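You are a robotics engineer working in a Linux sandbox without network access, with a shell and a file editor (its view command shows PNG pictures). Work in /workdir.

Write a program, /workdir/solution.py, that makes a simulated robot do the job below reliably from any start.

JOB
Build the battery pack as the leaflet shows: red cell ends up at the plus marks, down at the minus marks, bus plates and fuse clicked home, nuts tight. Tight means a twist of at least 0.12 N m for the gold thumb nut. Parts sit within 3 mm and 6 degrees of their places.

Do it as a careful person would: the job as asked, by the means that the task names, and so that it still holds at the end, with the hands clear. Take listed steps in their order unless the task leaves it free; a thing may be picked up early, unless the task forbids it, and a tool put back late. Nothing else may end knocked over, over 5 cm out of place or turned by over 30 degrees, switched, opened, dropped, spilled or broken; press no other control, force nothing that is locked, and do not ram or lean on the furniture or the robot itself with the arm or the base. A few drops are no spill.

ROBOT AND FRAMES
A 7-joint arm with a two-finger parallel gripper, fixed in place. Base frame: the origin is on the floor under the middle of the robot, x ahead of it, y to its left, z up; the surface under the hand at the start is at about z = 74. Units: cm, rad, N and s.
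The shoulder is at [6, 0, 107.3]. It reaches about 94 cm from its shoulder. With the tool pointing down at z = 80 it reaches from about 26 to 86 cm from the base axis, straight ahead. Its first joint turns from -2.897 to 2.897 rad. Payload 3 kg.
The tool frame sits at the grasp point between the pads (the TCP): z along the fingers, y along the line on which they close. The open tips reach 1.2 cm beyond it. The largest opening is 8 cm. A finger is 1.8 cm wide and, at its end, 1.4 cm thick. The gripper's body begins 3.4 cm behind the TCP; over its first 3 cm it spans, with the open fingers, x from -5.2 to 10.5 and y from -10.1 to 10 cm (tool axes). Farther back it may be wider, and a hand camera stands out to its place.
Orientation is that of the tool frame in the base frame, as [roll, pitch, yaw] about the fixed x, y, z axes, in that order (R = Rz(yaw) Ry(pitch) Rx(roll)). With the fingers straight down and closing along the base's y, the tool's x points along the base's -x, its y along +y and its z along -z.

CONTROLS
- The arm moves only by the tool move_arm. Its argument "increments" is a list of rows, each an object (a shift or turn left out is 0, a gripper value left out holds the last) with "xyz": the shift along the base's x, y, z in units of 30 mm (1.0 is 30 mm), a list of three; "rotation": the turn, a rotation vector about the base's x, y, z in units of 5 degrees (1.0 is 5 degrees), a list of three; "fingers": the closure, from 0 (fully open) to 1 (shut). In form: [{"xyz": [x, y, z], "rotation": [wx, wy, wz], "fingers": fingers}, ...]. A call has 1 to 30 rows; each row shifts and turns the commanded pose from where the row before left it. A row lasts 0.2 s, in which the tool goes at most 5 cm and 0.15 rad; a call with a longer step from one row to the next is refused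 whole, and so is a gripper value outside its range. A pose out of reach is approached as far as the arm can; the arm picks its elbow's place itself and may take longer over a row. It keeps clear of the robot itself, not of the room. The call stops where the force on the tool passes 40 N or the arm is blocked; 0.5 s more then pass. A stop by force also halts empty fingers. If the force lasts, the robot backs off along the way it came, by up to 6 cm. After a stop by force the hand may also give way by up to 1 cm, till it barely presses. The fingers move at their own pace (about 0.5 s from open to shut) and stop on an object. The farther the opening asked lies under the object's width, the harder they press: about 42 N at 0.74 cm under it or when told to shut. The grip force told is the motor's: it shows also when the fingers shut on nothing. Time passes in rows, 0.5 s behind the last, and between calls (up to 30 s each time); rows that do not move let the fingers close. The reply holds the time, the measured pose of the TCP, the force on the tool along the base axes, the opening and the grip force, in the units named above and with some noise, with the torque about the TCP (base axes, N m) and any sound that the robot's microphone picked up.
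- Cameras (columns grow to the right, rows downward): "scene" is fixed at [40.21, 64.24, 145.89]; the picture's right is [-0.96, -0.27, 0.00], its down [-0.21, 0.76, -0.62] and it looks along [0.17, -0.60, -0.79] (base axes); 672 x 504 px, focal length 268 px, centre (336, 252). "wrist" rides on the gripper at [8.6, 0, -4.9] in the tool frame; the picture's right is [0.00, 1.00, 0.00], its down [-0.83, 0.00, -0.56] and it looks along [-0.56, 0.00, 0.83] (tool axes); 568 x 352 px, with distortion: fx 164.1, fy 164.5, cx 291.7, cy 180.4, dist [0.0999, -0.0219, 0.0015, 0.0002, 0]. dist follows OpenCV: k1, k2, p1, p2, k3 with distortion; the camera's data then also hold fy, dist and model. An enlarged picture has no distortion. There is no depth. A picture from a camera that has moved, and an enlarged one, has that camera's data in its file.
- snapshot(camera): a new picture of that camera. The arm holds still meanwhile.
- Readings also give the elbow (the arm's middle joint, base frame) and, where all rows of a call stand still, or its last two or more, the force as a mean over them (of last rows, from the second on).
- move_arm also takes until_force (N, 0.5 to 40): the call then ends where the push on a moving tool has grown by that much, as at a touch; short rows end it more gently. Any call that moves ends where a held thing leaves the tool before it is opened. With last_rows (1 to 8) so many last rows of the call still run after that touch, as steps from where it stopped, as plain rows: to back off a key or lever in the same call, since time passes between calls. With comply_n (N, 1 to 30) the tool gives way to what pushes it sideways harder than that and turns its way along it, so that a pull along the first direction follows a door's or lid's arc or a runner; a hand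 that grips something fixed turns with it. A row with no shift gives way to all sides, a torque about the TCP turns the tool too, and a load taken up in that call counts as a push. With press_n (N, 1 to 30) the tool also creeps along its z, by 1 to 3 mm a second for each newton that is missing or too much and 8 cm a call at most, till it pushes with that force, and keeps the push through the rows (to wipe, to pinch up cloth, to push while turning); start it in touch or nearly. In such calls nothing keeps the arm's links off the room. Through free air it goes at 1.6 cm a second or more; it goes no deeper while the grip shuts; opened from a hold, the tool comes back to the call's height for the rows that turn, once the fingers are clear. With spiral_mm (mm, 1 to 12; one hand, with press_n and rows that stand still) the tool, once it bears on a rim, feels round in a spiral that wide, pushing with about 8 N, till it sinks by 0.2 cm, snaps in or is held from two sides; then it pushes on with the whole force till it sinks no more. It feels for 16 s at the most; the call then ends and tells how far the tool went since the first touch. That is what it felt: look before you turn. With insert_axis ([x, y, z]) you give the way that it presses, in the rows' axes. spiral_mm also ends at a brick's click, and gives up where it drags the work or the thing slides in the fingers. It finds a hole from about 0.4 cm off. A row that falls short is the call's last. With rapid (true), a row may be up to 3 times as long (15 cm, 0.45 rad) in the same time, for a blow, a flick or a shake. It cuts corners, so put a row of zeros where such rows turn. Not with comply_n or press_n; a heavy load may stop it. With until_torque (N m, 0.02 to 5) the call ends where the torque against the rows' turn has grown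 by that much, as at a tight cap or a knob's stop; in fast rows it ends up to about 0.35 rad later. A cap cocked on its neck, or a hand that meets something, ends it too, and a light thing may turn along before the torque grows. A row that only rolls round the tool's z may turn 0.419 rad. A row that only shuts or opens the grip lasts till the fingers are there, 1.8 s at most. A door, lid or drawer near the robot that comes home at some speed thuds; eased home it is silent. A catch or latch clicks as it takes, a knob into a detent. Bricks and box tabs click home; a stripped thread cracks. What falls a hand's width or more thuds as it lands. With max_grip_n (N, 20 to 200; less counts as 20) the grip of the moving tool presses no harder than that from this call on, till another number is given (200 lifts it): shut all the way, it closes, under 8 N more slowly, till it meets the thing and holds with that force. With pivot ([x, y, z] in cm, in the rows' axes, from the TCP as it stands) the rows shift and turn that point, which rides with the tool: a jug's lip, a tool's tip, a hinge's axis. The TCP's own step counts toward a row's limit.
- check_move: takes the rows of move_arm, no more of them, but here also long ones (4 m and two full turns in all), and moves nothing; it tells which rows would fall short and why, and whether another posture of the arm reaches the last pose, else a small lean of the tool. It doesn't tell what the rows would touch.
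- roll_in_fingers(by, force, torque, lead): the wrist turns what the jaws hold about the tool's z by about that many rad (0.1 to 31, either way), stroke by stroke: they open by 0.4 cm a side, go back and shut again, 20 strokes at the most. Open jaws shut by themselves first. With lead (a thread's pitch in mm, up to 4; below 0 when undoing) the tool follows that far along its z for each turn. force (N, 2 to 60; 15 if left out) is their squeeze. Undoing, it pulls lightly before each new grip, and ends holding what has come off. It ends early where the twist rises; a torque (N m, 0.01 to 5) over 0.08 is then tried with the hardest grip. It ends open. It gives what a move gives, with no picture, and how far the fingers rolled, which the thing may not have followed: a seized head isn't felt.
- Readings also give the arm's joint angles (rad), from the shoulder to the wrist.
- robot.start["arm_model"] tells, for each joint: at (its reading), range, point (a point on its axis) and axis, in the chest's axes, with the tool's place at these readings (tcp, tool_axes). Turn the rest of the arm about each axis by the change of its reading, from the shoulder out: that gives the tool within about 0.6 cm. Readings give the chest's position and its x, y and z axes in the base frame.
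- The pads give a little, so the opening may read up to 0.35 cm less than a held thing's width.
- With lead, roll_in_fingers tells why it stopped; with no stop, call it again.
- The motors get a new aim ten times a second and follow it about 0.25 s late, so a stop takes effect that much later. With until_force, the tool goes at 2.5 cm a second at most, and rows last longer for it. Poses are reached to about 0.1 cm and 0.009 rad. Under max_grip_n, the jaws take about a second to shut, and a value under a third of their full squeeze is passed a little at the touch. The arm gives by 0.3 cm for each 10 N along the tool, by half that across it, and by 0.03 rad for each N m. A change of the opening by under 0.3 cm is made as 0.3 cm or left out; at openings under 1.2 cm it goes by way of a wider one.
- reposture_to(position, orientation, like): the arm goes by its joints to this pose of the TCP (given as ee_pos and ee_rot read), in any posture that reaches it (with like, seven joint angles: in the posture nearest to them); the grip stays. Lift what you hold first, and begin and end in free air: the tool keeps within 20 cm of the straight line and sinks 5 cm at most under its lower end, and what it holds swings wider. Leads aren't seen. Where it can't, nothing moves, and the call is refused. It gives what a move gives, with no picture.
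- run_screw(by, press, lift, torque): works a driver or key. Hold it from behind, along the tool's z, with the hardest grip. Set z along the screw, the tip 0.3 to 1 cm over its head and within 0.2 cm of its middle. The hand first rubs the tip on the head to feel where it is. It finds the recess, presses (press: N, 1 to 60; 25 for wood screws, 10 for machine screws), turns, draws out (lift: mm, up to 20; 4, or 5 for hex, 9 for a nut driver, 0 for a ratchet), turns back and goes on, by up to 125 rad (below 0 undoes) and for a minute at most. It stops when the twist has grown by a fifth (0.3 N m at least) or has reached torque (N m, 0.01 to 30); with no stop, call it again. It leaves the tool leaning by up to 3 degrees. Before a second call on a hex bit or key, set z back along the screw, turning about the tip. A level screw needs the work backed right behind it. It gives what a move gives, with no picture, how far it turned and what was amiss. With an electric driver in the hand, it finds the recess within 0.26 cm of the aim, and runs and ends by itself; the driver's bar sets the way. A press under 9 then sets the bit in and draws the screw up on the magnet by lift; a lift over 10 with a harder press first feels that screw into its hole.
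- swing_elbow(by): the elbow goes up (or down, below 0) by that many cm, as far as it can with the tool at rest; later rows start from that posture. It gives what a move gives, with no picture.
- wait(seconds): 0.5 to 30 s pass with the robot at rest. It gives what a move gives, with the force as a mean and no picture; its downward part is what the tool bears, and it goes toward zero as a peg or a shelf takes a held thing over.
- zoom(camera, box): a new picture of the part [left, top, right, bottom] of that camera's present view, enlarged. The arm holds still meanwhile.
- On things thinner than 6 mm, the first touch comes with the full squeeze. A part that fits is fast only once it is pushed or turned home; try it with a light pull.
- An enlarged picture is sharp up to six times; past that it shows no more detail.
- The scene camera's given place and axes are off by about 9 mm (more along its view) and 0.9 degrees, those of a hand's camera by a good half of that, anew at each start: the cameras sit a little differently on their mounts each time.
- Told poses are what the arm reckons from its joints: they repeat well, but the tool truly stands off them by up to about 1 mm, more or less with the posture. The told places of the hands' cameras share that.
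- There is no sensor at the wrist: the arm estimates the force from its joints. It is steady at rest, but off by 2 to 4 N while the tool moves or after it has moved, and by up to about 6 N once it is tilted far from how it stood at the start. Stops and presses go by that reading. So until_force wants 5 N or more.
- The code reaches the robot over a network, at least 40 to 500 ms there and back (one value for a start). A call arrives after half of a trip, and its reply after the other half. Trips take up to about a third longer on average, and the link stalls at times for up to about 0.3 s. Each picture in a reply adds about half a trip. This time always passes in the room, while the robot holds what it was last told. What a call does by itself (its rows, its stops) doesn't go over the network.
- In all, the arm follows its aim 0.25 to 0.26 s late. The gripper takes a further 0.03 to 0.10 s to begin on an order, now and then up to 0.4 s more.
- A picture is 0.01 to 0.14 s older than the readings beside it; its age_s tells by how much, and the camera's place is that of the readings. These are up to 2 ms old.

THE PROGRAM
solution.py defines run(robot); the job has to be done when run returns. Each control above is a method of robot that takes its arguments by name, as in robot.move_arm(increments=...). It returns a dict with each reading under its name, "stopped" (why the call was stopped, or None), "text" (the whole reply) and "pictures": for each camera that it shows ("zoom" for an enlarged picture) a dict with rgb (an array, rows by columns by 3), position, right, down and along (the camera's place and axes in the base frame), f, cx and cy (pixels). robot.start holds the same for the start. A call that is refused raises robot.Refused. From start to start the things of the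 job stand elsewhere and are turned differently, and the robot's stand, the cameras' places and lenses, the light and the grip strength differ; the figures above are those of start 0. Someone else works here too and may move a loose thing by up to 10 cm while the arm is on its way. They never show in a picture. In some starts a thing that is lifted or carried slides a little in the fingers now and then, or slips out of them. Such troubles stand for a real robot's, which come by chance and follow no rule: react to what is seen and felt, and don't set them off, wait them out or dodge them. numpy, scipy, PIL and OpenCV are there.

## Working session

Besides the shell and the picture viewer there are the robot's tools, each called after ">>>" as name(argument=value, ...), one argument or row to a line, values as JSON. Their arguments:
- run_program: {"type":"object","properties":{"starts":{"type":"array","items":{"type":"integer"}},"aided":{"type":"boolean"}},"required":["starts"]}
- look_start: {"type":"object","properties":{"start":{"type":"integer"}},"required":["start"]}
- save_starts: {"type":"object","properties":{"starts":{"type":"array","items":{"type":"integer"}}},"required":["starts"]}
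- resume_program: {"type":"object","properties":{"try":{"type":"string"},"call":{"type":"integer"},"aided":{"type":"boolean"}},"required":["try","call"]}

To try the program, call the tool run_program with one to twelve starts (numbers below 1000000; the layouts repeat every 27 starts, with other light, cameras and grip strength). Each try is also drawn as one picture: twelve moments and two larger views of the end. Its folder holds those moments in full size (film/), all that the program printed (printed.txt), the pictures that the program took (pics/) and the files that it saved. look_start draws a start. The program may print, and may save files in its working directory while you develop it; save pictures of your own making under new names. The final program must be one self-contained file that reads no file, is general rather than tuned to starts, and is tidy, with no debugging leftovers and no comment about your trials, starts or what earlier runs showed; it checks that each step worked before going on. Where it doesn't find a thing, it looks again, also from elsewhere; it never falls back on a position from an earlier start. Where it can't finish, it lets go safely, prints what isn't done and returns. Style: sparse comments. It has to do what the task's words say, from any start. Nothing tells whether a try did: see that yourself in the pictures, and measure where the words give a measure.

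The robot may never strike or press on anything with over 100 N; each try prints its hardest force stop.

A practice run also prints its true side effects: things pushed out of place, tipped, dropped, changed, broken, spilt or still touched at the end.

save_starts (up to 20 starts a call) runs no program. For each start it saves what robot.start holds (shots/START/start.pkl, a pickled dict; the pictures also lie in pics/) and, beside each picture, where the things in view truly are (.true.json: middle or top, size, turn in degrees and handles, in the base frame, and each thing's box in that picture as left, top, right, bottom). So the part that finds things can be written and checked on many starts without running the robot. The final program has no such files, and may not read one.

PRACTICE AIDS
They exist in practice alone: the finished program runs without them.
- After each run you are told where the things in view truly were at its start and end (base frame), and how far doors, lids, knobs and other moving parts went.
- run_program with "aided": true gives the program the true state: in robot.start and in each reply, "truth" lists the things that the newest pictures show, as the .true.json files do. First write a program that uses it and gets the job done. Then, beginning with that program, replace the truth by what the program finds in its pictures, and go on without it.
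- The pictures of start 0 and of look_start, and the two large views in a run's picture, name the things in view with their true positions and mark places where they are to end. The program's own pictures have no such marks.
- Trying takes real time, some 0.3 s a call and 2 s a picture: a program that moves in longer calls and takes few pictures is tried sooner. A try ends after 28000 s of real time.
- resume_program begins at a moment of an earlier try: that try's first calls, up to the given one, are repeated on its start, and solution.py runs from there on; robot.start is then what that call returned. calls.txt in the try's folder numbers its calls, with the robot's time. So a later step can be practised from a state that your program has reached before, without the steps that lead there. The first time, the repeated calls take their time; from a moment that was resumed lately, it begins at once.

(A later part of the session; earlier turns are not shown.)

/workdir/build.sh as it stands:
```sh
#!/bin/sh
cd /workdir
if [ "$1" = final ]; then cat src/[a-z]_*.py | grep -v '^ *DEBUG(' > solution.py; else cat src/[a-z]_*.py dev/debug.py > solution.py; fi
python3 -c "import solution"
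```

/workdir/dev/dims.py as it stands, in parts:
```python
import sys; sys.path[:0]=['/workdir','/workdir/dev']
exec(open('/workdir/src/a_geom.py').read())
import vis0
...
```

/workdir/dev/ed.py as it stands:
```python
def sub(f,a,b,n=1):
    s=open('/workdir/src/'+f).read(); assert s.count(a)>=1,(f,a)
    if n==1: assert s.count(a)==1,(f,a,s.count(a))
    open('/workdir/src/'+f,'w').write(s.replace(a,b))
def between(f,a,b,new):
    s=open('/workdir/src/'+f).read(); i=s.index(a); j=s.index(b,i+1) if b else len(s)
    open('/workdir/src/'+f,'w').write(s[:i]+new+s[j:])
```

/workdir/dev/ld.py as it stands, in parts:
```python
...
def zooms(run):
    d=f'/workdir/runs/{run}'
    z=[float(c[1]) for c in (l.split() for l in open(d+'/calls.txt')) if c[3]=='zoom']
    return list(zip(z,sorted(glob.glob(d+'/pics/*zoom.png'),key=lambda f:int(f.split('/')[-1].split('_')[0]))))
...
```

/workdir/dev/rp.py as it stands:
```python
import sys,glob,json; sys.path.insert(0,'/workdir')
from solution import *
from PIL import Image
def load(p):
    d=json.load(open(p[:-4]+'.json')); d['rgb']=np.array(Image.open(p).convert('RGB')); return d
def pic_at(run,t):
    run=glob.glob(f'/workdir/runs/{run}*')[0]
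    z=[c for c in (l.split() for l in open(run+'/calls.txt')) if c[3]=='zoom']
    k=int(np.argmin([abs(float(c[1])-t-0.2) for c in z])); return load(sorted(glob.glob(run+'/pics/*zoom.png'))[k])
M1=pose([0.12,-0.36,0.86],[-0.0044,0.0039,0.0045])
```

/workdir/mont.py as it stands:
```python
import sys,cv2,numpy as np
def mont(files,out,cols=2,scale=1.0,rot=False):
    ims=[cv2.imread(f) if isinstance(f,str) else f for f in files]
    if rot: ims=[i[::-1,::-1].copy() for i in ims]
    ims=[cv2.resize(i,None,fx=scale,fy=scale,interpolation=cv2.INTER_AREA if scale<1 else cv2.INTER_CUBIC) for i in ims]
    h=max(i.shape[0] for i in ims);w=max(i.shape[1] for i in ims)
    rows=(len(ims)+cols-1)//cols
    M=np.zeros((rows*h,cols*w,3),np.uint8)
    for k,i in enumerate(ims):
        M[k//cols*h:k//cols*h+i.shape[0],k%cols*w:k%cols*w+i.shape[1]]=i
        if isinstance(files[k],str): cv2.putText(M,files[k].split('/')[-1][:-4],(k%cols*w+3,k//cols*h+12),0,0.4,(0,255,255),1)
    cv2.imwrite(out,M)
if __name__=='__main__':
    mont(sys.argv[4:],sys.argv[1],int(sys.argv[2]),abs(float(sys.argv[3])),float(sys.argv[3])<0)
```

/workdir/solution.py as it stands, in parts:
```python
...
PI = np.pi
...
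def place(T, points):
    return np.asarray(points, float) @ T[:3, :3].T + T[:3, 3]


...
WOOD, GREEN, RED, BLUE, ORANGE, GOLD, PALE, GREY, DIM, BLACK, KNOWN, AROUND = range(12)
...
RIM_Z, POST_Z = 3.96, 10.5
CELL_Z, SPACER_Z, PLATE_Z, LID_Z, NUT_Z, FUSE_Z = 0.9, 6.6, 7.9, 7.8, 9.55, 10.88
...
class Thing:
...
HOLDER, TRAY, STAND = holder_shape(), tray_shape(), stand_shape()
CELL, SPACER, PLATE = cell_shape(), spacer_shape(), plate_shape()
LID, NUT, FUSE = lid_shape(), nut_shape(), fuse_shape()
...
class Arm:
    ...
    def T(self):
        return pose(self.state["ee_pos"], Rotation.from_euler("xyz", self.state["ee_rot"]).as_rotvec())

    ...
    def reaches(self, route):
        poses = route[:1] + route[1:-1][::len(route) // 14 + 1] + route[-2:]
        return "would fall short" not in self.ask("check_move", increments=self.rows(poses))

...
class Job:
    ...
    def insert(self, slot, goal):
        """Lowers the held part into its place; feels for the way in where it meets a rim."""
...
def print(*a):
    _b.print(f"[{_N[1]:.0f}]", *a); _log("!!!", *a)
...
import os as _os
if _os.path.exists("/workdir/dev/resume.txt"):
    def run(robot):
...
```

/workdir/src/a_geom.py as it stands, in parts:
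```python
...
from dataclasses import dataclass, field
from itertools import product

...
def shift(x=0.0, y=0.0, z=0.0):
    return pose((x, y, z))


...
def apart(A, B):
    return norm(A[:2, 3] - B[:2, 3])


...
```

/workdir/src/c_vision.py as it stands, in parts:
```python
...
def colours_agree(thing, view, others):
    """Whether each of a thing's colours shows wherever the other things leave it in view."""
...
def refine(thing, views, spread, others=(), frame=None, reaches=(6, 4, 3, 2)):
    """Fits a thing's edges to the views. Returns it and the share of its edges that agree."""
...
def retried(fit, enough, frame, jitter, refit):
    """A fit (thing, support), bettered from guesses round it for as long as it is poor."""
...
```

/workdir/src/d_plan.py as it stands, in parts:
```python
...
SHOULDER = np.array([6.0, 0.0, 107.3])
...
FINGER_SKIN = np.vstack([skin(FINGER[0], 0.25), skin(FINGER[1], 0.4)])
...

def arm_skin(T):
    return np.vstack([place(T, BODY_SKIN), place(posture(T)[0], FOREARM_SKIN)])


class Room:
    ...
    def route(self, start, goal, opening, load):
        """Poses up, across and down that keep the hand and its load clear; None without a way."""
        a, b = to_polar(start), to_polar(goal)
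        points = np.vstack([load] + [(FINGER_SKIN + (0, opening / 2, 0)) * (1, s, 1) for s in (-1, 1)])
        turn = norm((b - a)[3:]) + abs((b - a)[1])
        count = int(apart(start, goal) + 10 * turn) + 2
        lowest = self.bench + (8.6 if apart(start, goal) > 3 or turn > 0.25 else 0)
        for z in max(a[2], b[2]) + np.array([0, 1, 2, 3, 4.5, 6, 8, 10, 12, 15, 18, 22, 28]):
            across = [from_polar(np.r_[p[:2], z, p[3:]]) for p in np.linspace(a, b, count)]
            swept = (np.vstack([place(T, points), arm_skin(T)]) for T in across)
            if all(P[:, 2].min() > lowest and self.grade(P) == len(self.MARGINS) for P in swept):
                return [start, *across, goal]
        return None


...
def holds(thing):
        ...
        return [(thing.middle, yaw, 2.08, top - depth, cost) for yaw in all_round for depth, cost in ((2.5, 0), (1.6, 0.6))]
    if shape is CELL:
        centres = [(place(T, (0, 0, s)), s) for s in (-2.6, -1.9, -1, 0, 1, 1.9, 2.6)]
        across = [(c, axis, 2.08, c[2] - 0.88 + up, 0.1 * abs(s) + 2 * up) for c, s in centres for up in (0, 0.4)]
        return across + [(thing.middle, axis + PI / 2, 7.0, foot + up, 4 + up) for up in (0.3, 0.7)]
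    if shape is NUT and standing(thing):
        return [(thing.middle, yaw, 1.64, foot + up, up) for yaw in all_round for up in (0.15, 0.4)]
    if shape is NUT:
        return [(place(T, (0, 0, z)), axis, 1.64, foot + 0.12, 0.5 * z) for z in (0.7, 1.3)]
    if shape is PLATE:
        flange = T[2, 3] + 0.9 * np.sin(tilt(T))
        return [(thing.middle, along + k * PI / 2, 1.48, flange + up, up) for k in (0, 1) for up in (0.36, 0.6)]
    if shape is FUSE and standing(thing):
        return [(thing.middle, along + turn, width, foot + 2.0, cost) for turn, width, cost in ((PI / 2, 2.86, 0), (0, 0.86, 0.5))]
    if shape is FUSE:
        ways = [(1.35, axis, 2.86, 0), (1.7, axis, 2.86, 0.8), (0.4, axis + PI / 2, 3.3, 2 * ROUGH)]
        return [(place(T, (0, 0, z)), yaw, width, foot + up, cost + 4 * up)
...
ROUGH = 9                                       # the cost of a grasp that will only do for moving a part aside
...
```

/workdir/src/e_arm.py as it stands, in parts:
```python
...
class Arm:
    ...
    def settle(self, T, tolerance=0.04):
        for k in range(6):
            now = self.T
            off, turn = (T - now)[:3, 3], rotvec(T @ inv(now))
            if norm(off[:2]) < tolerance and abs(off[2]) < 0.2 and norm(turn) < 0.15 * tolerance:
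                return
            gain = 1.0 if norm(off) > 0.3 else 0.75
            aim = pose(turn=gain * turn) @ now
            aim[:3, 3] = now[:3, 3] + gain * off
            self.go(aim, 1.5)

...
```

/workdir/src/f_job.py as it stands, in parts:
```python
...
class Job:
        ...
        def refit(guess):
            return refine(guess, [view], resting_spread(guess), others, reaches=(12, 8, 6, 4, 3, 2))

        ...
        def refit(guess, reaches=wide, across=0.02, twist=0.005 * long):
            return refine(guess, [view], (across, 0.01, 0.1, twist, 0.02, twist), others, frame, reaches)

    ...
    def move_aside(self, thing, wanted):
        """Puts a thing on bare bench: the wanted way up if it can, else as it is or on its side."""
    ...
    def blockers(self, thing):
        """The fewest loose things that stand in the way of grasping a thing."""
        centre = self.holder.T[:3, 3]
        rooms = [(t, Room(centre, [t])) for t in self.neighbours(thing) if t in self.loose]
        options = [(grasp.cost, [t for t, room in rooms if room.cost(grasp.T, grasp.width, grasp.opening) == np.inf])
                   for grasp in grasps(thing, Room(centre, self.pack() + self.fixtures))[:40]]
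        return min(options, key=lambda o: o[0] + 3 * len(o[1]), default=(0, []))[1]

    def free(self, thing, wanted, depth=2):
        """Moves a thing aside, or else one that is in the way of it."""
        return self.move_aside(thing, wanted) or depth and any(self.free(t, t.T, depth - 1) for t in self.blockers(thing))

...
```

```bash
cd /workdir && grep -c " ok " /tmp/a.txt /tmp/b.txt; grep -h FAIL /tmp/a.txt /tmp/b.txt | cut -c1-200; ./build.sh final; python3 -m pyflakes solution.py 2>&1 | head; awk 'length>130' solution.py | wc -l; awk 'length>120' solution.py | wc -l; grep -c '#' solution.py; grep -n '# ' solution.py | grep -v -- '-----' | cut -c1-170; cat > /tmp/unused.py <<'E'
import ast,re,collections
src=open('/workdir/solution.py').read(); tree=ast.parse(src)
names=collections.Counter(re.findall(r'\b\w+\b',src))
for n in ast.walk(tree):
    if isinstance(n,(ast.FunctionDef,ast.ClassDef)) and names[n.name]<2 and not n.name.startswith('__'): print('unused def',n.name)
    if isinstance(n,ast.FunctionDef):
        st={x.id for x in ast.walk(n) if isinstance(x,ast.Name) and isinstance(x.ctx,ast.Store)}|{a.arg for a in n.args.args}
        ld={x.id for x in ast.walk(n) if isinstance(x,ast.Name) and isinstance(x.ctx,ast.Load)}
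        for v in st-ld-{'_','self'}: print('unused var',n.name,v)
for n in tree.body:
    if isinstance(n,ast.Assign):
        for x in ast.walk(n):
            if isinstance(x,ast.Name) and isinstance(x.ctx,ast.Store) and names[x.id]<2: print('unused const',x.id)
    if isinstance(n,(ast.Import,ast.ImportFrom)):
        for a in n.names:
            if names[a.asname or a.name]<2: print('unused import',a.name)
E
python3 /tmp/unused.py
```

```text
/tmp/a.txt:25
/tmp/b.txt:24
26 019_start36 k13 drop nut[8.5 8.4] z0 r66 FAIL nut 2 1 []
python3.13: No module named pyflakes
2
12
32
102:# An edge is an array of samples, each a point and a direction.
140:# Heights over the bench of the holder and of the parts' undersides in the pack.
150:    probes: list                                  # (colour, points), main colour first
151:    rods: list = field(default_factory=list)      # (x, y, r, z0, z1, samples)
153:    fold: int = 1                                 # symmetry about z; 0 is round
305:# What the colour of a pixel (column) says for a probe of a model (row).
354:        # Seen from straight above, level faces glare and lose their colour.
622:    # A poor fit is taken only when fresh searches have brought no good one.
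898:    span: float             # its width where the jaws meet it askew
900:    held: np.ndarray        # the thing in the tool's frame
944:PLAYS = (1.3, 0), (0.7, 0.5), (0.35, 1.5)       # how much wider than a part the fingers open, and the cost
945:ROUGH = 9                                       # the cost of a grasp that will only do for moving a part aside
951:    # The jaws square up a flat-sided thing that they meet a little askew.
1006:PLAIN = -0.3, 0, 2.4, 0, 1.05, 0        # the joints after the first, with the elbow up and the fingers down
1139:# The heights at which a part may land on the pack, by what went in last.
1149:    entry: float            # how far above its seat the part first meets the pack
1152:    clicks: int = 0         # those heard before the part went in
1187:        self.held = None        # the shape and grasp of what is in the fingers
1190:    # -- what is known
1218:    # -- moving about
1236:    # -- looking
1438:        # A part that slides does so downward, or it swings about the line between the pads.
1460:            # Seen face on, its depth shows poorly; the grasp tells it better unless it has slid.
1501:    # -- handling
1541:        # A thing on its side will be fetched with the fingers leaning steeply toward its foot.
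1587:        # Squeezed hard, the tips of the fuse's blades would lodge in a pad.
unused var settle k
```

```bash
cd /workdir && python3 - <<'E'
import sys; sys.path.insert(0,'/workdir/dev')
from ed import *
sub('d_plan.py','''        return [(place(T, (0, 0, z)), axis, 1.64, foot + 0.12, 0.5 * z) for z in (0.7, 1.3)]''',
'''        across = [(place(T, (0, 0, z)), axis, 1.64, foot + 0.12, 0.5 * z) for z in (0.7, 1.3)]
        return across + [(thing.middle, axis + PI / 2, 1.2, foot + 0.12, ROUGH)]''')
sub('e_arm.py','''        for k in range(6):
            now = self.T''','''        for _ in range(6):
            now = self.T''')
E
./build.sh; python3 dev/mc.py 26 27; ./build.sh final; awk 'length>120{print FNR": "$0}' solution.py
```

```text
26 019_start36 k13 drop nut[8.5 8.4] z0 r66 ok 1 ['nut[8, 9]z0 9.3/13.0 L-0>[24, 1]z0']
335:              (light < -1.05, BLACK), ((a < -0.15) & (b > -0.02) & (b < 0.25), GREEN), ((a > 0.14 + 0.13 * b) & (b >= 0.1), ORANGE),
816:     if not (24 < stretch < 71.6 and -1.9 < turn < 3.6 and bend > -0.7 and lean < 1.4 and apart(T, shift(*SHOULDER)) > 28):
869:         tips = place(T, np.vstack([(FINGER_SKIN + (0, w / 2, 0)) * (1, s, 1) for w in {width, opening} for s in (-1, 1)]))
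911:         return [(thing.middle, yaw, 2.08, top - depth, cost) for yaw in all_round for depth, cost in ((2.5, 0), (1.6, 0.6))]
925:         return [(thing.middle, along + turn, width, foot + 2.0, cost) for turn, width, cost in ((PI / 2, 2.86, 0), (0, 0.86, 0.5))]
953:     skews = (0, -0.25, 0.25, -0.5, 0.5) if thing.shape in (PLATE, FUSE) else (0,) if thing.shape.fold == 0 else (0, -0.25, 0.25)
1141: DECKS = {HOLDER: (RIM_Z,), CELL: (RIM_Z, 7.9), SPACER: (7.9, 8.45), PLATE: (8.1,), LID: (9.58, FUSE_Z), NUT: (9.58, FUSE_Z)}
1427:         return apart(fitted.T, thing.T) < 0.4 and support > 0.35 and (support > 0.5 or colours_agree(thing, view, others))
1457:         twisted = retried(refit(fitted, twist=0.02), 0.6, frame, (0.3, 0, 0.4, 0.1, 0.3, 0.1), lambda t: refit(t, twist=0.02))
1491:                 fits.append(refine(Thing(CELL, seat), [view], (0.01, 0.01, 0, 0.02, 0.02, 0), others, foot, (9, 6, 4, 3, 2)))
1557:             if there and onward and self.arm.reaches(there) and self.arm.reaches(there[:-2:6] + there[-2:] + onward[1:]):
1659:         return self.move_aside(thing, wanted) or depth and any(self.free(t, t.T, depth - 1) for t in self.blockers(thing))
```

```bash
cd /workdir && python3 - <<'E'
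import sys; sys.path.insert(0,'/workdir/dev')
from ed import *
sub('c_vision.py','''             (light < -1.05, BLACK), ((a < -0.15) & (b > -0.02) & (b < 0.25), GREEN), ((a > 0.14 + 0.13 * b) & (b >= 0.1), ORANGE),
             (b > 0.52, GOLD), ((b > 0.14) | (a > 0.13) & (b > 0), PALE),
''','''             (light < -1.05, BLACK), ((a < -0.15) & (b > -0.02) & (b < 0.25), GREEN),
             ((a > 0.14 + 0.13 * b) & (b >= 0.1), ORANGE), (b > 0.52, GOLD), ((b > 0.14) | (a > 0.13) & (b > 0), PALE),
''')
sub('d_plan.py','''    if not (24 < stretch < 71.6 and -1.9 < turn < 3.6 and bend > -0.7 and lean < 1.4 and apart(T, shift(*SHOULDER)) > 28):
''','''    radius = norm((T[:3, 3] - SHOULDER)[:2])
    if not (24 < stretch < 71.6 and -1.9 < turn < 3.6 and bend > -0.7 and lean < 1.4 and radius > 28):
''')
sub('d_plan.py','''        tips = place(T, np.vstack([(FINGER_SKIN + (0, w / 2, 0)) * (1, s, 1) for w in {width, opening} for s in (-1, 1)]))
''','''        tips = place(T, np.vstack([finger_skin(w) for w in {width, opening}]))
''')
sub('d_plan.py','''        points = np.vstack([load] + [(FINGER_SKIN + (0, opening / 2, 0)) * (1, s, 1) for s in (-1, 1)])
''','''        points = np.vstack([load, finger_skin(opening)])
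''')
sub('d_plan.py','''def arm_skin(T):''','''def finger_skin(opening):
    return np.vstack([(FINGER_SKIN + (0, opening / 2, 0)) * (1, side, 1) for side in (-1, 1)])


def arm_skin(T):''')
sub('d_plan.py','''        return [(thing.middle, yaw, 2.08, top - depth, cost) for yaw in all_round for depth, cost in ((2.5, 0), (1.6, 0.6))]
''','''        depths = (2.5, 0), (1.6, 0.6)
        return [(thing.middle, yaw, 2.08, top - depth, cost) for yaw in all_round for depth, cost in depths]
''')
sub('d_plan.py','''        return [(thing.middle, along + turn, width, foot + 2.0, cost) for turn, width, cost in ((PI / 2, 2.86, 0), (0, 0.86, 0.5))]
''','''        return [(thing.middle, along + PI / 2, 2.86, foot + 2.0, 0), (thing.middle, along, 0.86, foot + 2.0, 0.5)]
''')
sub('d_plan.py','''    skews = (0, -0.25, 0.25, -0.5, 0.5) if thing.shape in (PLATE, FUSE) else (0,) if thing.shape.fold == 0 else (0, -0.25, 0.25)
''','''    most = {CELL: 0, NUT: 0, PLATE: 0.5, FUSE: 0.5}.get(thing.shape, 0.25)
    skews = [skew for skew in (0, -0.25, 0.25, -0.5, 0.5) if abs(skew) <= most]
''')
sub('f_job.py','''DECKS = {HOLDER: (RIM_Z,), CELL: (RIM_Z, 7.9), SPACER: (7.9, 8.45), PLATE: (8.1,), LID: (9.58, FUSE_Z), NUT: (9.58, FUSE_Z)}
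''','''DECKS = {HOLDER: (RIM_Z,), CELL: (RIM_Z, 7.9), SPACER: (7.9, 8.45), PLATE: (8.1,),
         LID: (9.58, FUSE_Z), NUT: (9.58, FUSE_Z)}
''')
sub('f_job.py','''        return apart(fitted.T, thing.T) < 0.4 and support > 0.35 and (support > 0.5 or colours_agree(thing, view, others))
''','''        return apart(fitted.T, thing.T) < 0.4 and support > (0.35 if colours_agree(thing, view, others) else 0.5)
''')
sub('f_job.py','''        twisted = retried(refit(fitted, twist=0.02), 0.6, frame, (0.3, 0, 0.4, 0.1, 0.3, 0.1), lambda t: refit(t, twist=0.02))
''','''        refit_freely = partial(refit, twist=0.02)
        twisted = retried(refit_freely(fitted), 0.6, frame, (0.3, 0, 0.4, 0.1, 0.3, 0.1), refit_freely)
''')
sub('a_geom.py','''from itertools import product''','''from functools import partial
from itertools import product''')
sub('f_job.py','''                fits.append(refine(Thing(CELL, seat), [view], (0.01, 0.01, 0, 0.02, 0.02, 0), others, foot, (9, 6, 4, 3, 2)))
''','''                play = (0.01, 0.01, 0, 0.02, 0.02, 0)
                fits.append(refine(Thing(CELL, seat), [view], play, others, foot, (9, 6, 4, 3, 2)))
''')
sub('f_job.py','''            if there and onward and self.arm.reaches(there) and self.arm.reaches(there[:-2:6] + there[-2:] + onward[1:]):
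''','''            if there and onward and all(map(self.arm.reaches, (there, there[:-2:6] + there[-2:] + onward[1:]))):
''')
sub('f_job.py','''        return self.move_aside(thing, wanted) or depth and any(self.free(t, t.T, depth - 1) for t in self.blockers(thing))
''','''        if self.move_aside(thing, wanted):
            return True
        return depth > 0 and any(self.free(t, t.T, depth - 1) for t in self.blockers(thing))
''')
E
./build.sh; python3 dev/mc.py 20 30 | cut -c1-120; ./build.sh final; awk 'length>120{print FNR": "$0}' solution.py; python3 /tmp/unused.py; grep -n "DEBUG\|open(" solution.py; wc -l solution.py; cp solution.py dev/final_v1.py
```

```text
20 018_start11 k13 drop nut[11.1  2. ] z1 r52 ok 1 []
21 018_start12 k7 move cell[-26.8   3.4] z-1 r74 ok 1 []
22 018_start40 k12 drop nut[0.4 8.6] z-1 r71 ok 1 []
23 018_start7 k0 move cell[-34.8  14.3] z1 r79 ok 1 []
24 019_start33 k8 drop spacer[  4.3 -12.5] z1 r55 ok 1 []
25 019_start35 k9 drop bus plate[1.  6.5] z1 r72 ok 1 []
26 019_start36 k13 drop nut[8.5 8.4] z0 r66 ok 1 ['nut[8, 9]z0 9.3/13.0 L-0>[24, 1]z0']
27 019_start62 k0 drop cell[-30.3   5.8] z0 r80 ok 1 []
28 017_start10 k11 move lid[27.7 -0.7] z1 r65 ok 0 []
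29 017_start13 k14 move fuse[10.5  5.7] z0 r68 ok 2 ['fuse[11, 6]z0 1.3/6.0 L-20>[7, -15]z0']
1866 solution.py
```

>>> run_program(
  starts=[14,15,16,17,18,19,20],
)

```text
start 14: the program ran to its end; ended at 1424 s after 754 calls; force stops 0; side effects: none; picture: runs/027_start14/film.png
truly, at the start (base frame, cm): lithium cell middle [60.3, 45.2, 77.5], turned 71.0 degrees; lithium cell middle [58.3, 28.7, 77.9], turned 90.0 degrees; lithium cell middle [58.3, 33.5, 77.9], turned 90.0 degrees; lithium cell middle [53.5, 28.7, 77.9], turned 90.0 degrees; lithium cell middle [71.3, 44.7, 77.5], turned 49.0 degrees; lithium cell middle [63.1, 28.7, 77.9], turned 90.0 degrees; lithium cell middle [63.1, 33.5, 77.9], turned 90.0 degrees; lithium cell middle [67.9, 28.7, 77.9], turned 90.0 degrees; grey cell spacer middle [38.7, 11.2, 75.0], turned -89.0 degrees; blue pack lid middle [59.4, -8.8, 75.7], turned 74.0 degrees; copper bus plate middle [72.4, 22.1, 74.6], turned 33.0 degrees; copper bus plate middle [65.7, 12.1, 74.6], turned -103.0 degrees; gold thumb nut middle [64.8, 18.7, 74.6], turned -28.0 degrees; gold thumb nut middle [74.3, 7.8, 74.6], turned -65.0 degrees; orange fuse middle [67.7, 5.4, 74.4], turned 107.0 degrees; cell holder middle [56.0, 12.0, 79.4], turned -90.0 degrees
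truly, at the end (base frame, cm): lithium cell middle [54.7, 10.7, 78.4], turned -10.0 degrees; lithium cell middle [54.7, 15.7, 78.4], turned 60.0 degrees; lithium cell middle [54.7, 8.2, 78.4], turned 109.0 degrees; lithium cell middle [54.7, 13.2, 78.4], turned 75.0 degrees; grey cell spacer middle [55.9, 12.0, 81.6], turned -90.0 degrees; blue pack lid middle [55.9, 12.0, 83.5], turned -90.0 degrees; gold thumb nut middle [55.9, 18.2, 84.1], turned 170.0 degrees; gold thumb nut middle [55.9, 5.8, 84.1], turned -70.0 degrees; orange fuse middle [55.9, 13.0, 85.3], turned -90.0 degrees; cell holder middle [55.9, 12.0, 79.4], turned -90.0 degrees; battery pack leaflet middle [89.1, 13.0, 87.3], turned -93.0 degrees
red-up cell at (1.25, 1.25): the part left the fingers
red-down cell at (3.75, -1.25): the part left the fingers
lid: the lid is no longer where it was seen
The pack is built.

start 15: the program ran to its end; ended at 1349 s after 677 calls; force stops 0; side effects: none; picture: runs/027_start15/film.png
truly, at the start (base frame, cm): lithium cell middle [29.0, 48.5, 77.5], turned 124.0 degrees; lithium cell middle [31.5, 65.1, 77.9], turned 135.0 degrees; lithium cell middle [28.1, 68.4, 77.9], turned 135.0 degrees; lithium cell middle [28.1, 61.7, 77.9], turned 135.0 degrees; lithium cell middle [35.0, 78.0, 77.9], turned -141.0 degrees; lithium cell middle [34.9, 68.4, 77.9], turned 135.0 degrees; lithium cell middle [31.5, 71.8, 77.9], turned 135.0 degrees; lithium cell middle [38.3, 71.8, 77.9], turned 135.0 degrees; grey cell spacer middle [34.0, 38.6, 75.0], turned -24.0 degrees; blue pack lid middle [51.3, 26.7, 75.7], turned -51.0 degrees; copper bus plate middle [42.5, 63.6, 74.6], turned 142.0 degrees; copper bus plate middle [52.6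, 65.2, 74.6], turned 1.0 degrees; gold thumb nut middle [53.3, 44.0, 74.6], turned -30.0 degrees; gold thumb nut middle [55.2, 48.2, 74.6], turned 90.0 degrees; orange fuse middle [65.7, 36.9, 74.4], turned 89.0 degrees; cell holder middle [41.7, 51.6, 79.4], turned -45.0 degrees
truly, at the end (base frame, cm): lithium cell middle [38.1, 53.4, 78.4], turned 103.0 degrees; lithium cell middle [41.7, 49.8, 78.4], turned -169.0 degrees; lithium cell middle [43.4, 48.1, 78.4], turned 124.0 degrees; lithium cell middle [39.9, 51.6, 78.4], turned 143.0 degrees; grey cell spacer middle [41.6, 51.6, 81.6], turned -45.0 degrees; blue pack lid middle [41.7, 51.5, 83.5], turned -45.0 degrees; gold thumb nut middle [46.1, 47.2, 84.1], turned -137.0 degrees; gold thumb nut middle [37.3, 56.0, 84.1], turned 98.0 degrees; orange fuse middle [41.0, 52.3, 85.3], turned -45.0 degrees; cell holder middle [41.7, 51.6, 79.4], turned -45.0 degrees; battery pack leaflet middle [65.3, 75.9, 87.3], turned -47.0 degrees
bus plate 1: the part left the fingers
bus plate 1: the bus plate is no longer where it was seen
The pack is built.

start 16: the program ran to its end; ended at 1331 s after 716 calls; force stops 0; side effects: none; picture: runs/027_start16/film.png
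truly, at the start (base frame, cm): lithium cell middle [18.3, 54.6, 77.5], turned 152.0 degrees; lithium cell middle [31.5, 65.1, 77.9], turned 135.0 degrees; lithium cell middle [28.1, 68.4, 77.9], turned 135.0 degrees; lithium cell middle [28.1, 61.7, 77.9], turned 135.0 degrees; lithium cell middle [35.0, 80.5, 77.5], turned -142.0 degrees; lithium cell middle [34.9, 68.4, 77.9], turned 135.0 degrees; lithium cell middle [31.5, 71.8, 77.9], turned 135.0 degrees; lithium cell middle [38.3, 71.8, 77.9], turned 135.0 degrees; grey cell spacer middle [47.7, 23.2, 75.0], turned 94.0 degrees; blue pack lid middle [30.3, 39.5, 75.7], turned -21.0 degrees; copper bus plate middle [42.8, 60.0, 74.6], turned -59.0 degrees; copper bus plate middle [47.4, 65.8, 74.6], turned -72.0 degrees; gold thumb nut middle [47.5, 56.4, 74.6], turned -109.0 degrees; gold thumb nut middle [53.9, 59.1, 74.6], turned -75.0 degrees; orange fuse middle [60.1, 44.0, 74.4], turned 25.0 degrees; cell holder middle [41.7, 51.6, 79.4], turned -45.0 degrees
truly, at the end (base frame, cm): lithium cell middle [41.7, 49.8, 78.4], turned 22.0 degrees; lithium cell middle [38.2, 53.4, 78.4], turned 105.0 degrees; lithium cell middle [43.5, 48.0, 78.4], turned 140.0 degrees; lithium cell middle [40.0, 51.6, 78.4], turned 143.0 degrees; grey cell spacer middle [41.8, 51.6, 81.6], turned 134.0 degrees; blue pack lid middle [41.7, 51.6, 83.5], turned -46.0 degrees; gold thumb nut middle [37.4, 56.0, 84.1], turned 89.0 degrees; gold thumb nut middle [46.1, 47.2, 84.1], turned -136.0 degrees; orange fuse middle [41.0, 52.4, 85.3], turned 134.0 degrees; cell holder middle [41.7, 51.6, 79.4], turned -46.0 degrees; battery pack leaflet middle [61.9, 75.4, 87.3], turned -47.0 degrees
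fuse: the part left the fingers
fuse: the part left the fingers
The pack is built.

start 17: the program ran to its end; ended at 1257 s after 696 calls; force stops 0; side effects: none; picture: runs/027_start17/film.png
truly, at the start (base frame, cm): lithium cell middle [47.6, 37.6, 77.5], turned 39.0 degrees; lithium cell middle [56.4, 24.8, 77.5], turned -74.0 degrees; lithium cell middle [58.3, 33.5, 77.9], turned 90.0 degrees; lithium cell middle [53.5, 28.7, 77.9], turned 90.0 degrees; lithium cell middle [68.9, 41.1, 77.5], turned 67.0 degrees; lithium cell middle [63.1, 28.7, 77.9], turned 90.0 degrees; lithium cell middle [63.1, 33.5, 77.9], turned 90.0 degrees; lithium cell middle [67.9, 28.7, 77.9], turned 90.0 degrees; grey cell spacer middle [38.0, -5.2, 75.0], turned -9.0 degrees; blue pack lid middle [62.2, -11.7, 75.7], turned -82.0 degrees; copper bus plate middle [67.9, 20.6, 74.6], turned -99.0 degrees; copper bus plate middle [68.5, 10.3, 74.6], turned -69.0 degrees; gold thumb nut middle [62.9, 3.1, 74.6], turned 113.0 degrees; gold thumb nut middle [63.3, 12.7, 74.6], turned 171.0 degrees; orange fuse middle [73.1, -11.4, 74.4], turned -131.0 degrees; cell holder middle [56.0, 12.0, 79.4], turned -90.0 degrees
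truly, at the end (base frame, cm): lithium cell middle [54.8, 15.7, 78.4], turned -22.0 degrees; lithium cell middle [54.7, 10.7, 78.4], turned 29.0 degrees; lithium cell middle [54.7, 13.2, 78.4], turned 72.0 degrees; lithium cell middle [54.7, 8.2, 78.4], turned 104.0 degrees; grey cell spacer middle [56.0, 11.9, 81.6], turned 89.0 degrees; blue pack lid middle [56.0, 12.0, 83.5], turned -91.0 degrees; gold thumb nut middle [55.9, 5.8, 84.1], turned -68.0 degrees; gold thumb nut middle [56.1, 18.2, 84.1], turned 61.0 degrees; orange fuse middle [56.0, 13.0, 85.3], turned -91.0 degrees; cell holder middle [56.0, 12.0, 79.4], turned -91.0 degrees; battery pack leaflet middle [87.7, 11.8, 87.3], turned -91.0 degrees
red-up cell at (-3.75, 1.25): the part left the fingers
The pack is built.

start 18: the program ran to its end; ended at 1513 s after 918 calls; force stops 2, the hardest at 42 N; side effects: none; picture: runs/027_start18/film.png
truly, at the start (base frame, cm): lithium cell middle [16.8, 62.4, 77.5], turned -107.0 degrees; lithium cell middle [31.5, 58.0, 77.9], turned 135.0 degrees; lithium cell middle [28.1, 61.4, 77.9], turned 135.0 degrees; lithium cell middle [28.1, 54.6, 77.9], turned 135.0 degrees; lithium cell middle [23.8, 70.6, 77.5], turned -136.0 degrees; lithium cell middle [51.3, 54.9, 77.5], turned 140.0 degrees; lithium cell middle [31.5, 64.8, 77.9], turned 135.0 degrees; lithium cell middle [38.3, 64.8, 77.9], turned 135.0 degrees; grey cell spacer middle [45.9, 19.1, 75.0], turned 2.0 degrees; blue pack lid middle [62.8, 32.8, 75.7], turned -48.0 degrees; copper bus plate middle [46.6, 61.1, 74.6], turned 138.0 degrees; copper bus plate middle [46.0, 49.9, 74.6], turned -114.0 degrees; gold thumb nut middle [54.5, 45.4, 74.6],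 turned -79.0 degrees; gold thumb nut middle [54.2, 52.1, 74.6], turned -19.0 degrees; orange fuse middle [63.8, 41.9, 75.9], turned -45.0 degrees
truly, at the end (base frame, cm): black lead plug middle [-0.5, 79.1, 74.5], turned -45.0 degrees
fuse: the fuse is no longer where it was seen
fuse: the fuse is no longer where it was seen
fuse: no way to take hold of a fuse
fuse: the fuse is no longer where it was seen
fuse: the fuse is no longer where it was seen
fuse: no way to take hold of a fuse
fuse: the fuse is no longer where it was seen
fuse: the fuse is no longer where it was seen
fuse: no way to take hold of a fuse
Not done: fuse

start 19: the program ran to its end; ended at 1448 s after 837 calls; force stops 0; side effects: none; picture: runs/027_start19/film.png
truly, at the start (base frame, cm): lithium cell middle [43.5, 37.3, 77.5], turned 178.0 degrees; lithium cell middle [46.4, 28.4, 77.5], turned -114.0 degrees; lithium cell middle [58.3, 38.5, 77.9], turned 90.0 degrees; lithium cell middle [53.5, 33.7, 77.9], turned 90.0 degrees; lithium cell middle [67.9, 38.5, 77.9], turned 90.0 degrees; lithium cell middle [63.5, 26.9, 77.5], turned 81.0 degrees; lithium cell middle [63.1, 38.5, 77.9], turned 90.0 degrees; lithium cell middle [67.9, 33.7, 77.9], turned 90.0 degrees; grey cell spacer middle [47.9, 15.9, 75.0], turned -86.0 degrees; blue pack lid middle [45.8, 0.9, 75.7], turned -168.0 degrees; copper bus plate middle [69.8, 24.1, 74.6], turned 93.0 degrees; copper bus plate middle [67.7, 17.0, 74.6], turned -110.0 degrees; gold thumb nut middle [61.4, 7.6, 74.6], turned -148.0 degrees; gold thumb nut middle [67.7, 11.0, 74.6], turned -61.0 degrees; orange fuse middle [59.7, -3.3, 74.4], turned -109.0 degrees; cell holder middle [56.0, 17.0, 79.4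], turned -90.0 degrees
truly, at the end (base frame, cm): lithium cell middle [54.7, 15.7, 78.4], turned 103.0 degrees; lithium cell middle [54.8, 20.7, 78.4], turned 170.0 degrees; lithium cell middle [54.7, 13.2, 78.4], turned -42.0 degrees; lithium cell middle [54.7, 18.2, 78.4], turned 76.0 degrees; grey cell spacer middle [56.0, 17.0, 81.6], turned -91.0 degrees; blue pack lid middle [56.0, 16.9, 83.5], turned -91.0 degrees; gold thumb nut middle [56.1, 23.2, 84.1], turned -174.0 degrees; gold thumb nut middle [55.9, 10.8, 84.1], turned -83.0 degrees; orange fuse middle [56.0, 18.0, 85.3], turned -91.0 degrees; cell holder middle [56.0, 17.0, 79.4], turned -91.0 degrees; battery pack leaflet middle [88.2, 23.7, 87.3], turned -93.0 degrees
red-down cell at (3.75, 1.25): the part left the fingers
nut 1: the part left the fingers
The pack is built.

start 20: the program ran to its end; ended at 1147 s after 585 calls; force stops 0; side effects: none; picture: runs/027_start20/film.png
truly, at the start (base frame, cm): lithium cell middle [24.0, 58.1, 77.5], turned 14.0 degrees; lithium cell middle [31.5, 65.1, 77.9], turned 135.0 degrees; lithium cell middle [28.1, 68.4, 77.9], turned 135.0 degrees; lithium cell middle [28.1, 61.7, 77.9], turned 135.0 degrees; lithium cell middle [24.6, 77.5, 77.5], turned 2.0 degrees; lithium cell middle [34.9, 68.4, 77.9], turned 135.0 degrees; lithium cell middle [31.5, 71.8, 77.9], turned 135.0 degrees; lithium cell middle [38.3, 71.8, 77.9], turned 135.0 degrees; grey cell spacer middle [38.0, 35.9, 75.0], turned -148.0 degrees; blue pack lid middle [58.8, 41.2, 75.7], turned 172.0 degrees; copper bus plate middle [50.7, 64.2, 74.6], turned 111.0 degrees; copper bus plate middle [47.2, 56.4, 74.6], turned -152.0 degrees;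 gold thumb nut middle [55.6, 54.1, 74.6], turned -23.0 degrees; gold thumb nut middle [58.4, 58.2, 74.6], turned 65.0 degrees; orange fuse middle [72.3, 46.6, 74.4], turned -91.0 degrees
truly, at the end (base frame, cm): lithium cell middle [38.2, 53.4, 78.4], turned -19.0 degrees; lithium cell middle [41.7, 49.8, 78.4], turned -28.0 degrees; lithium cell middle [43.5, 48.0, 78.4], turned 141.0 degrees; lithium cell middle [40.0, 51.6, 78.4], turned 142.0 degrees; grey cell spacer middle [41.8, 51.5, 81.6], turned -46.0 degrees; blue pack lid middle [41.8, 51.5, 83.5], turned -45.0 degrees; gold thumb nut middle [37.4, 56.0, 84.1], turned -42.0 degrees; gold thumb nut middle [46.1, 47.2, 84.1], turned 42.0 degrees; orange fuse middle [41.0, 52.3, 85.3], turned 135.0 degrees; cell holder middle [41.8, 51.6, 79.4], turned -46.0 degrees; battery pack leaflet middle [67.0, 73.5, 87.3], turned -45.0 degrees
The pack is built.
```

View /workdir/runs/027_start18/film.png

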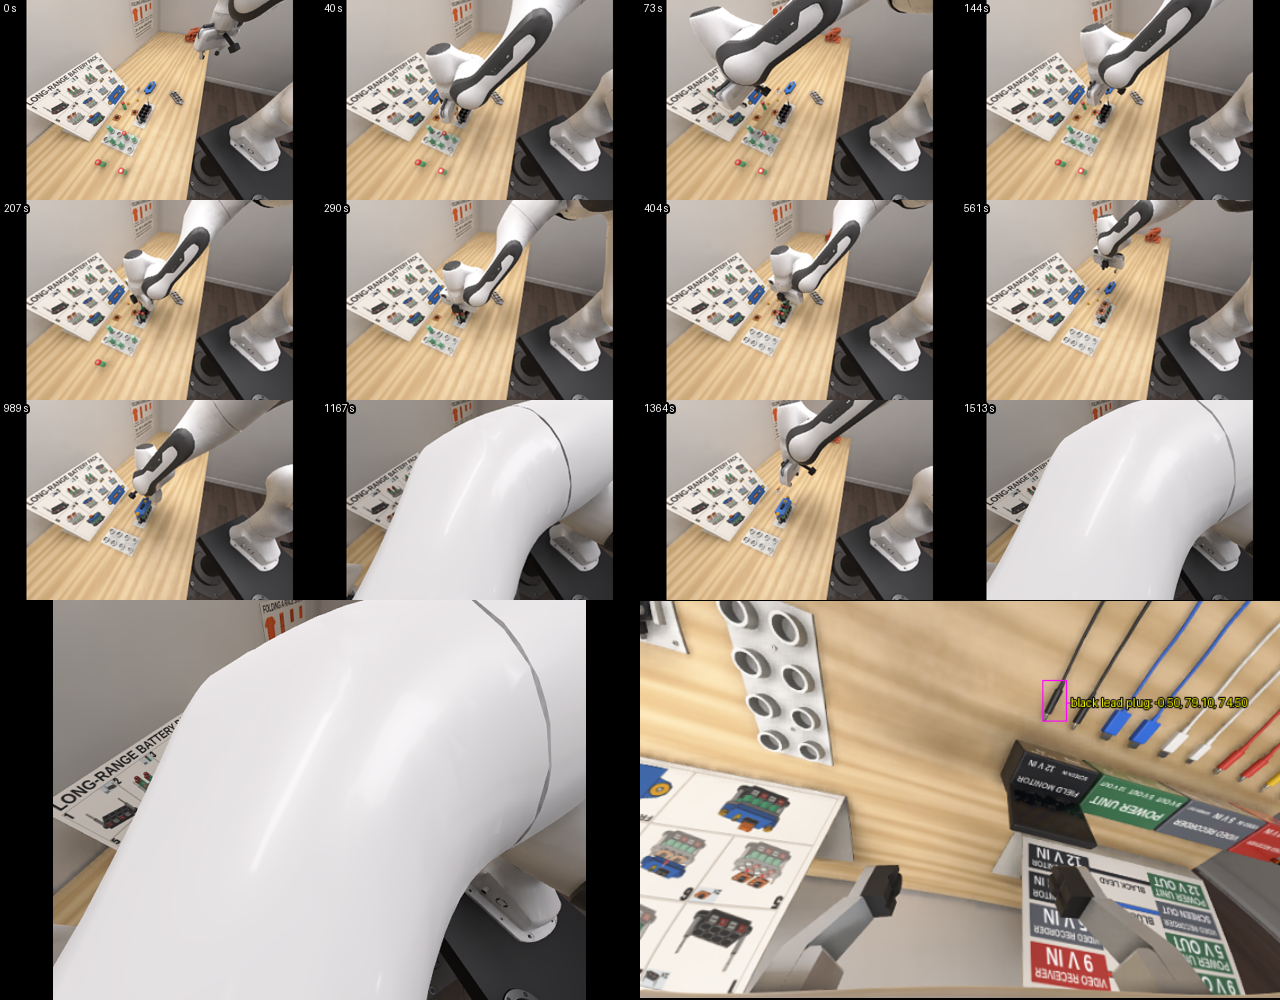

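```bash
cd /workdir; ls runs/027_start18 | head; ls runs/027_start18/pics | wc -l; head -3 runs/027_start18/calls.txt; awk '$4=="roll_in_fingers"' runs/027_start18/calls.txt; grep -v -E "move_arm$|check_move$|zoom$" runs/027_start18/calls.txt | head -20
```

```text
calls.txt
film
film.png
pics
printed.txt
solution.py
424
1 0.8 s move_arm
2 3.3 s move_arm
3 3.5 s zoom
460 679.0 s roll_in_fingers
461 747.2 s roll_in_fingers
462 821.8 s roll_in_fingers
493 913.7 s roll_in_fingers
494 988.5 s roll_in_fingers
495 1050.8 s roll_in_fingers
343 459.8 s reposture_to
460 679.0 s roll_in_fingers
461 747.2 s roll_in_fingers
462 821.8 s roll_in_fingers
493 913.7 s roll_in_fingers
494 988.5 s roll_in_fingers
495 1050.8 s roll_in_fingers
758 1339.0 s reposture_to
```

```bash
cd /workdir && ls runs/027_start18/pics | grep png | sed 's/.*_//' | sort | uniq -c; cat > /tmp/z.py <<'E'
import sys; sys.path.insert(0,'/workdir/dev')
from ld import *
import json
Z=zooms(sys.argv[1]); a,b=float(sys.argv[2]),float(sys.argv[3])
for t,f in Z:
    if a<t<b:
        p=loadpic(f); S._b.print(t,f.split('/')[-1],round(p['f']),np.round(p['position'],1))
E
./build.sh; python3 /tmp/z.py 027_start18 1040 1130
```

```text
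      1 scene.png
      1 wrist.png
    210 zoom.png
1059.0 550_zoom.png 517 [34.6 37.4 97.8]
1064.9 556_zoom.png 828 [57.1 35.5 90.8]
1072.5 562_zoom.png 276 [ 43.9   8.8 102. ]
1075.3 565_zoom.png 276 [ 31.3  21.4 101.9]
1078.0 568_zoom.png 276 [ 18.5  34.3 101.9]
1080.8 571_zoom.png 276 [  5.8  47.  102. ]
1083.3 574_zoom.png 276 [ 14.4  55.5 101.9]
1086.1 577_zoom.png 276 [ 27.   42.8 101.9]
1088.8 580_zoom.png 276 [ 39.6  29.9 101.9]
1091.6 583_zoom.png 276 [ 52.5  17.2 101.9]
1093.9 586_zoom.png 276 [ 60.9  25.8 102. ]
1096.7 589_zoom.png 276 [ 48.3  38.4 102. ]
1099.4 592_zoom.png 276 [ 35.6  51.1 101.9]
1102.2 595_zoom.png 276 [ 22.7  64.  102. ]
1112.4 602_zoom.png 817 [57.2 35.3 90.7]
1120.6 608_zoom.png 276 [ 58.6  -5.5 103.9]
1123.4 611_zoom.png 276 [ 46.    7.2 103.9]
1126.1 614_zoom.png 276 [ 33.3  20.  103.9]
1128.9 617_zoom.png 276 [ 20.6  32.8 104. ]
```

```bash
cd /workdir/runs/027_start18/pics && python3 /workdir/mont.py /tmp/m.png 2 1 556_zoom.png 589_zoom.png 602_zoom.png 550_zoom.png
```

```text
(no output)
```

View /tmp/m.png

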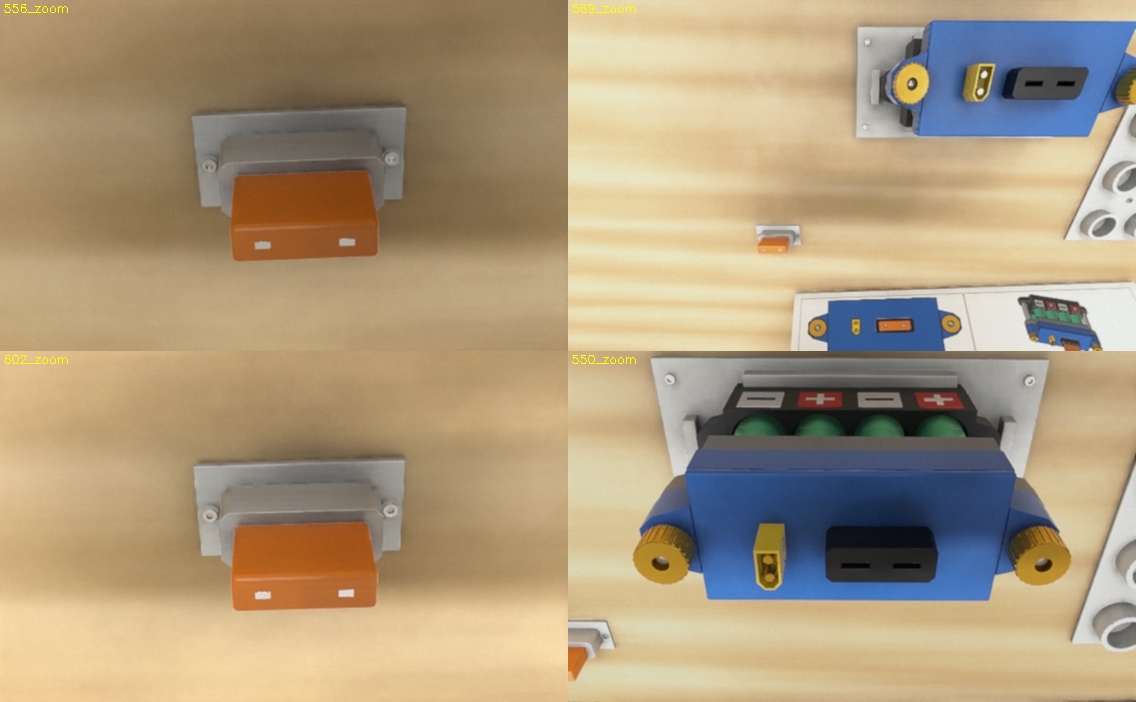

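>>> run_program(
  starts=[18],
)

```text
start 18: the program ran to its end; ended at 2101 s after 935 calls; force stops 0; side effects: none; picture: runs/028_start18/film.png
truly, at the start (base frame, cm): lithium cell middle [16.8, 62.4, 77.5], turned -107.0 degrees; lithium cell middle [31.5, 58.0, 77.9], turned 135.0 degrees; lithium cell middle [28.1, 61.4, 77.9], turned 135.0 degrees; lithium cell middle [28.1, 54.6, 77.9], turned 135.0 degrees; lithium cell middle [23.8, 70.6, 77.5], turned -136.0 degrees; lithium cell middle [51.3, 54.9, 77.5], turned 140.0 degrees; lithium cell middle [31.5, 64.8, 77.9], turned 135.0 degrees; lithium cell middle [38.3, 64.8, 77.9], turned 135.0 degrees; grey cell spacer middle [45.9, 19.1, 75.0], turned 2.0 degrees; blue pack lid middle [62.8, 32.8, 75.7], turned -48.0 degrees; copper bus plate middle [46.6, 61.1, 74.6], turned 138.0 degrees; copper bus plate middle [46.0, 49.9, 74.6], turned -114.0 degrees; gold thumb nut middle [54.5, 45.4, 74.6], turned -79.0 degrees; gold thumb nut middle [54.2, 52.1, 74.6], turned -19.0 degrees; orange fuse middle [63.8, 41.9, 75.9], turned -45.0 degrees
truly, at the end (base frame, cm): lithium cell middle [43.4, 44.6, 78.4], turned -105.0 degrees; lithium cell middle [40.0, 48.1, 78.4], turned -170.0 degrees; lithium cell middle [45.2, 42.8, 78.4], turned -175.0 degrees; lithium cell middle [41.7, 46.4, 78.4], turned -179.0 degrees; lithium cell middle [38.1, 46.4, 78.4], turned 123.0 degrees; grey cell spacer middle [41.6, 44.6, 81.6], turned 134.0 degrees; blue pack lid middle [41.6, 44.6, 83.5], turned -46.0 degrees; gold thumb nut middle [46.0, 40.2, 84.1], turned -107.0 degrees; gold thumb nut middle [37.4, 49.0, 84.1], turned -46.0 degrees; orange fuse middle [63.8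, 41.9, 75.9], turned -45.0 degrees; cell holder middle [41.7, 44.6, 79.4], turned -46.0 degrees; battery pack leaflet middle [59.7, 69.4, 87.3], turned -42.0 degrees
[1648] fuse: the fuse is no longer where it was seen
[1697] fuse: the fuse is no longer where it was seen
[1752] fuse: no way to take hold of a fuse
[1806] fuse: the fuse is no longer where it was seen
[1860] fuse: the fuse is no longer where it was seen
[1927] fuse: the fuse is no longer where it was seen
[1976] fuse: the fuse is no longer where it was seen
[2025] fuse: the fuse is no longer where it was seen
[2098] fuse: the fuse is no longer where it was seen
[2101] Not done: fuse
```

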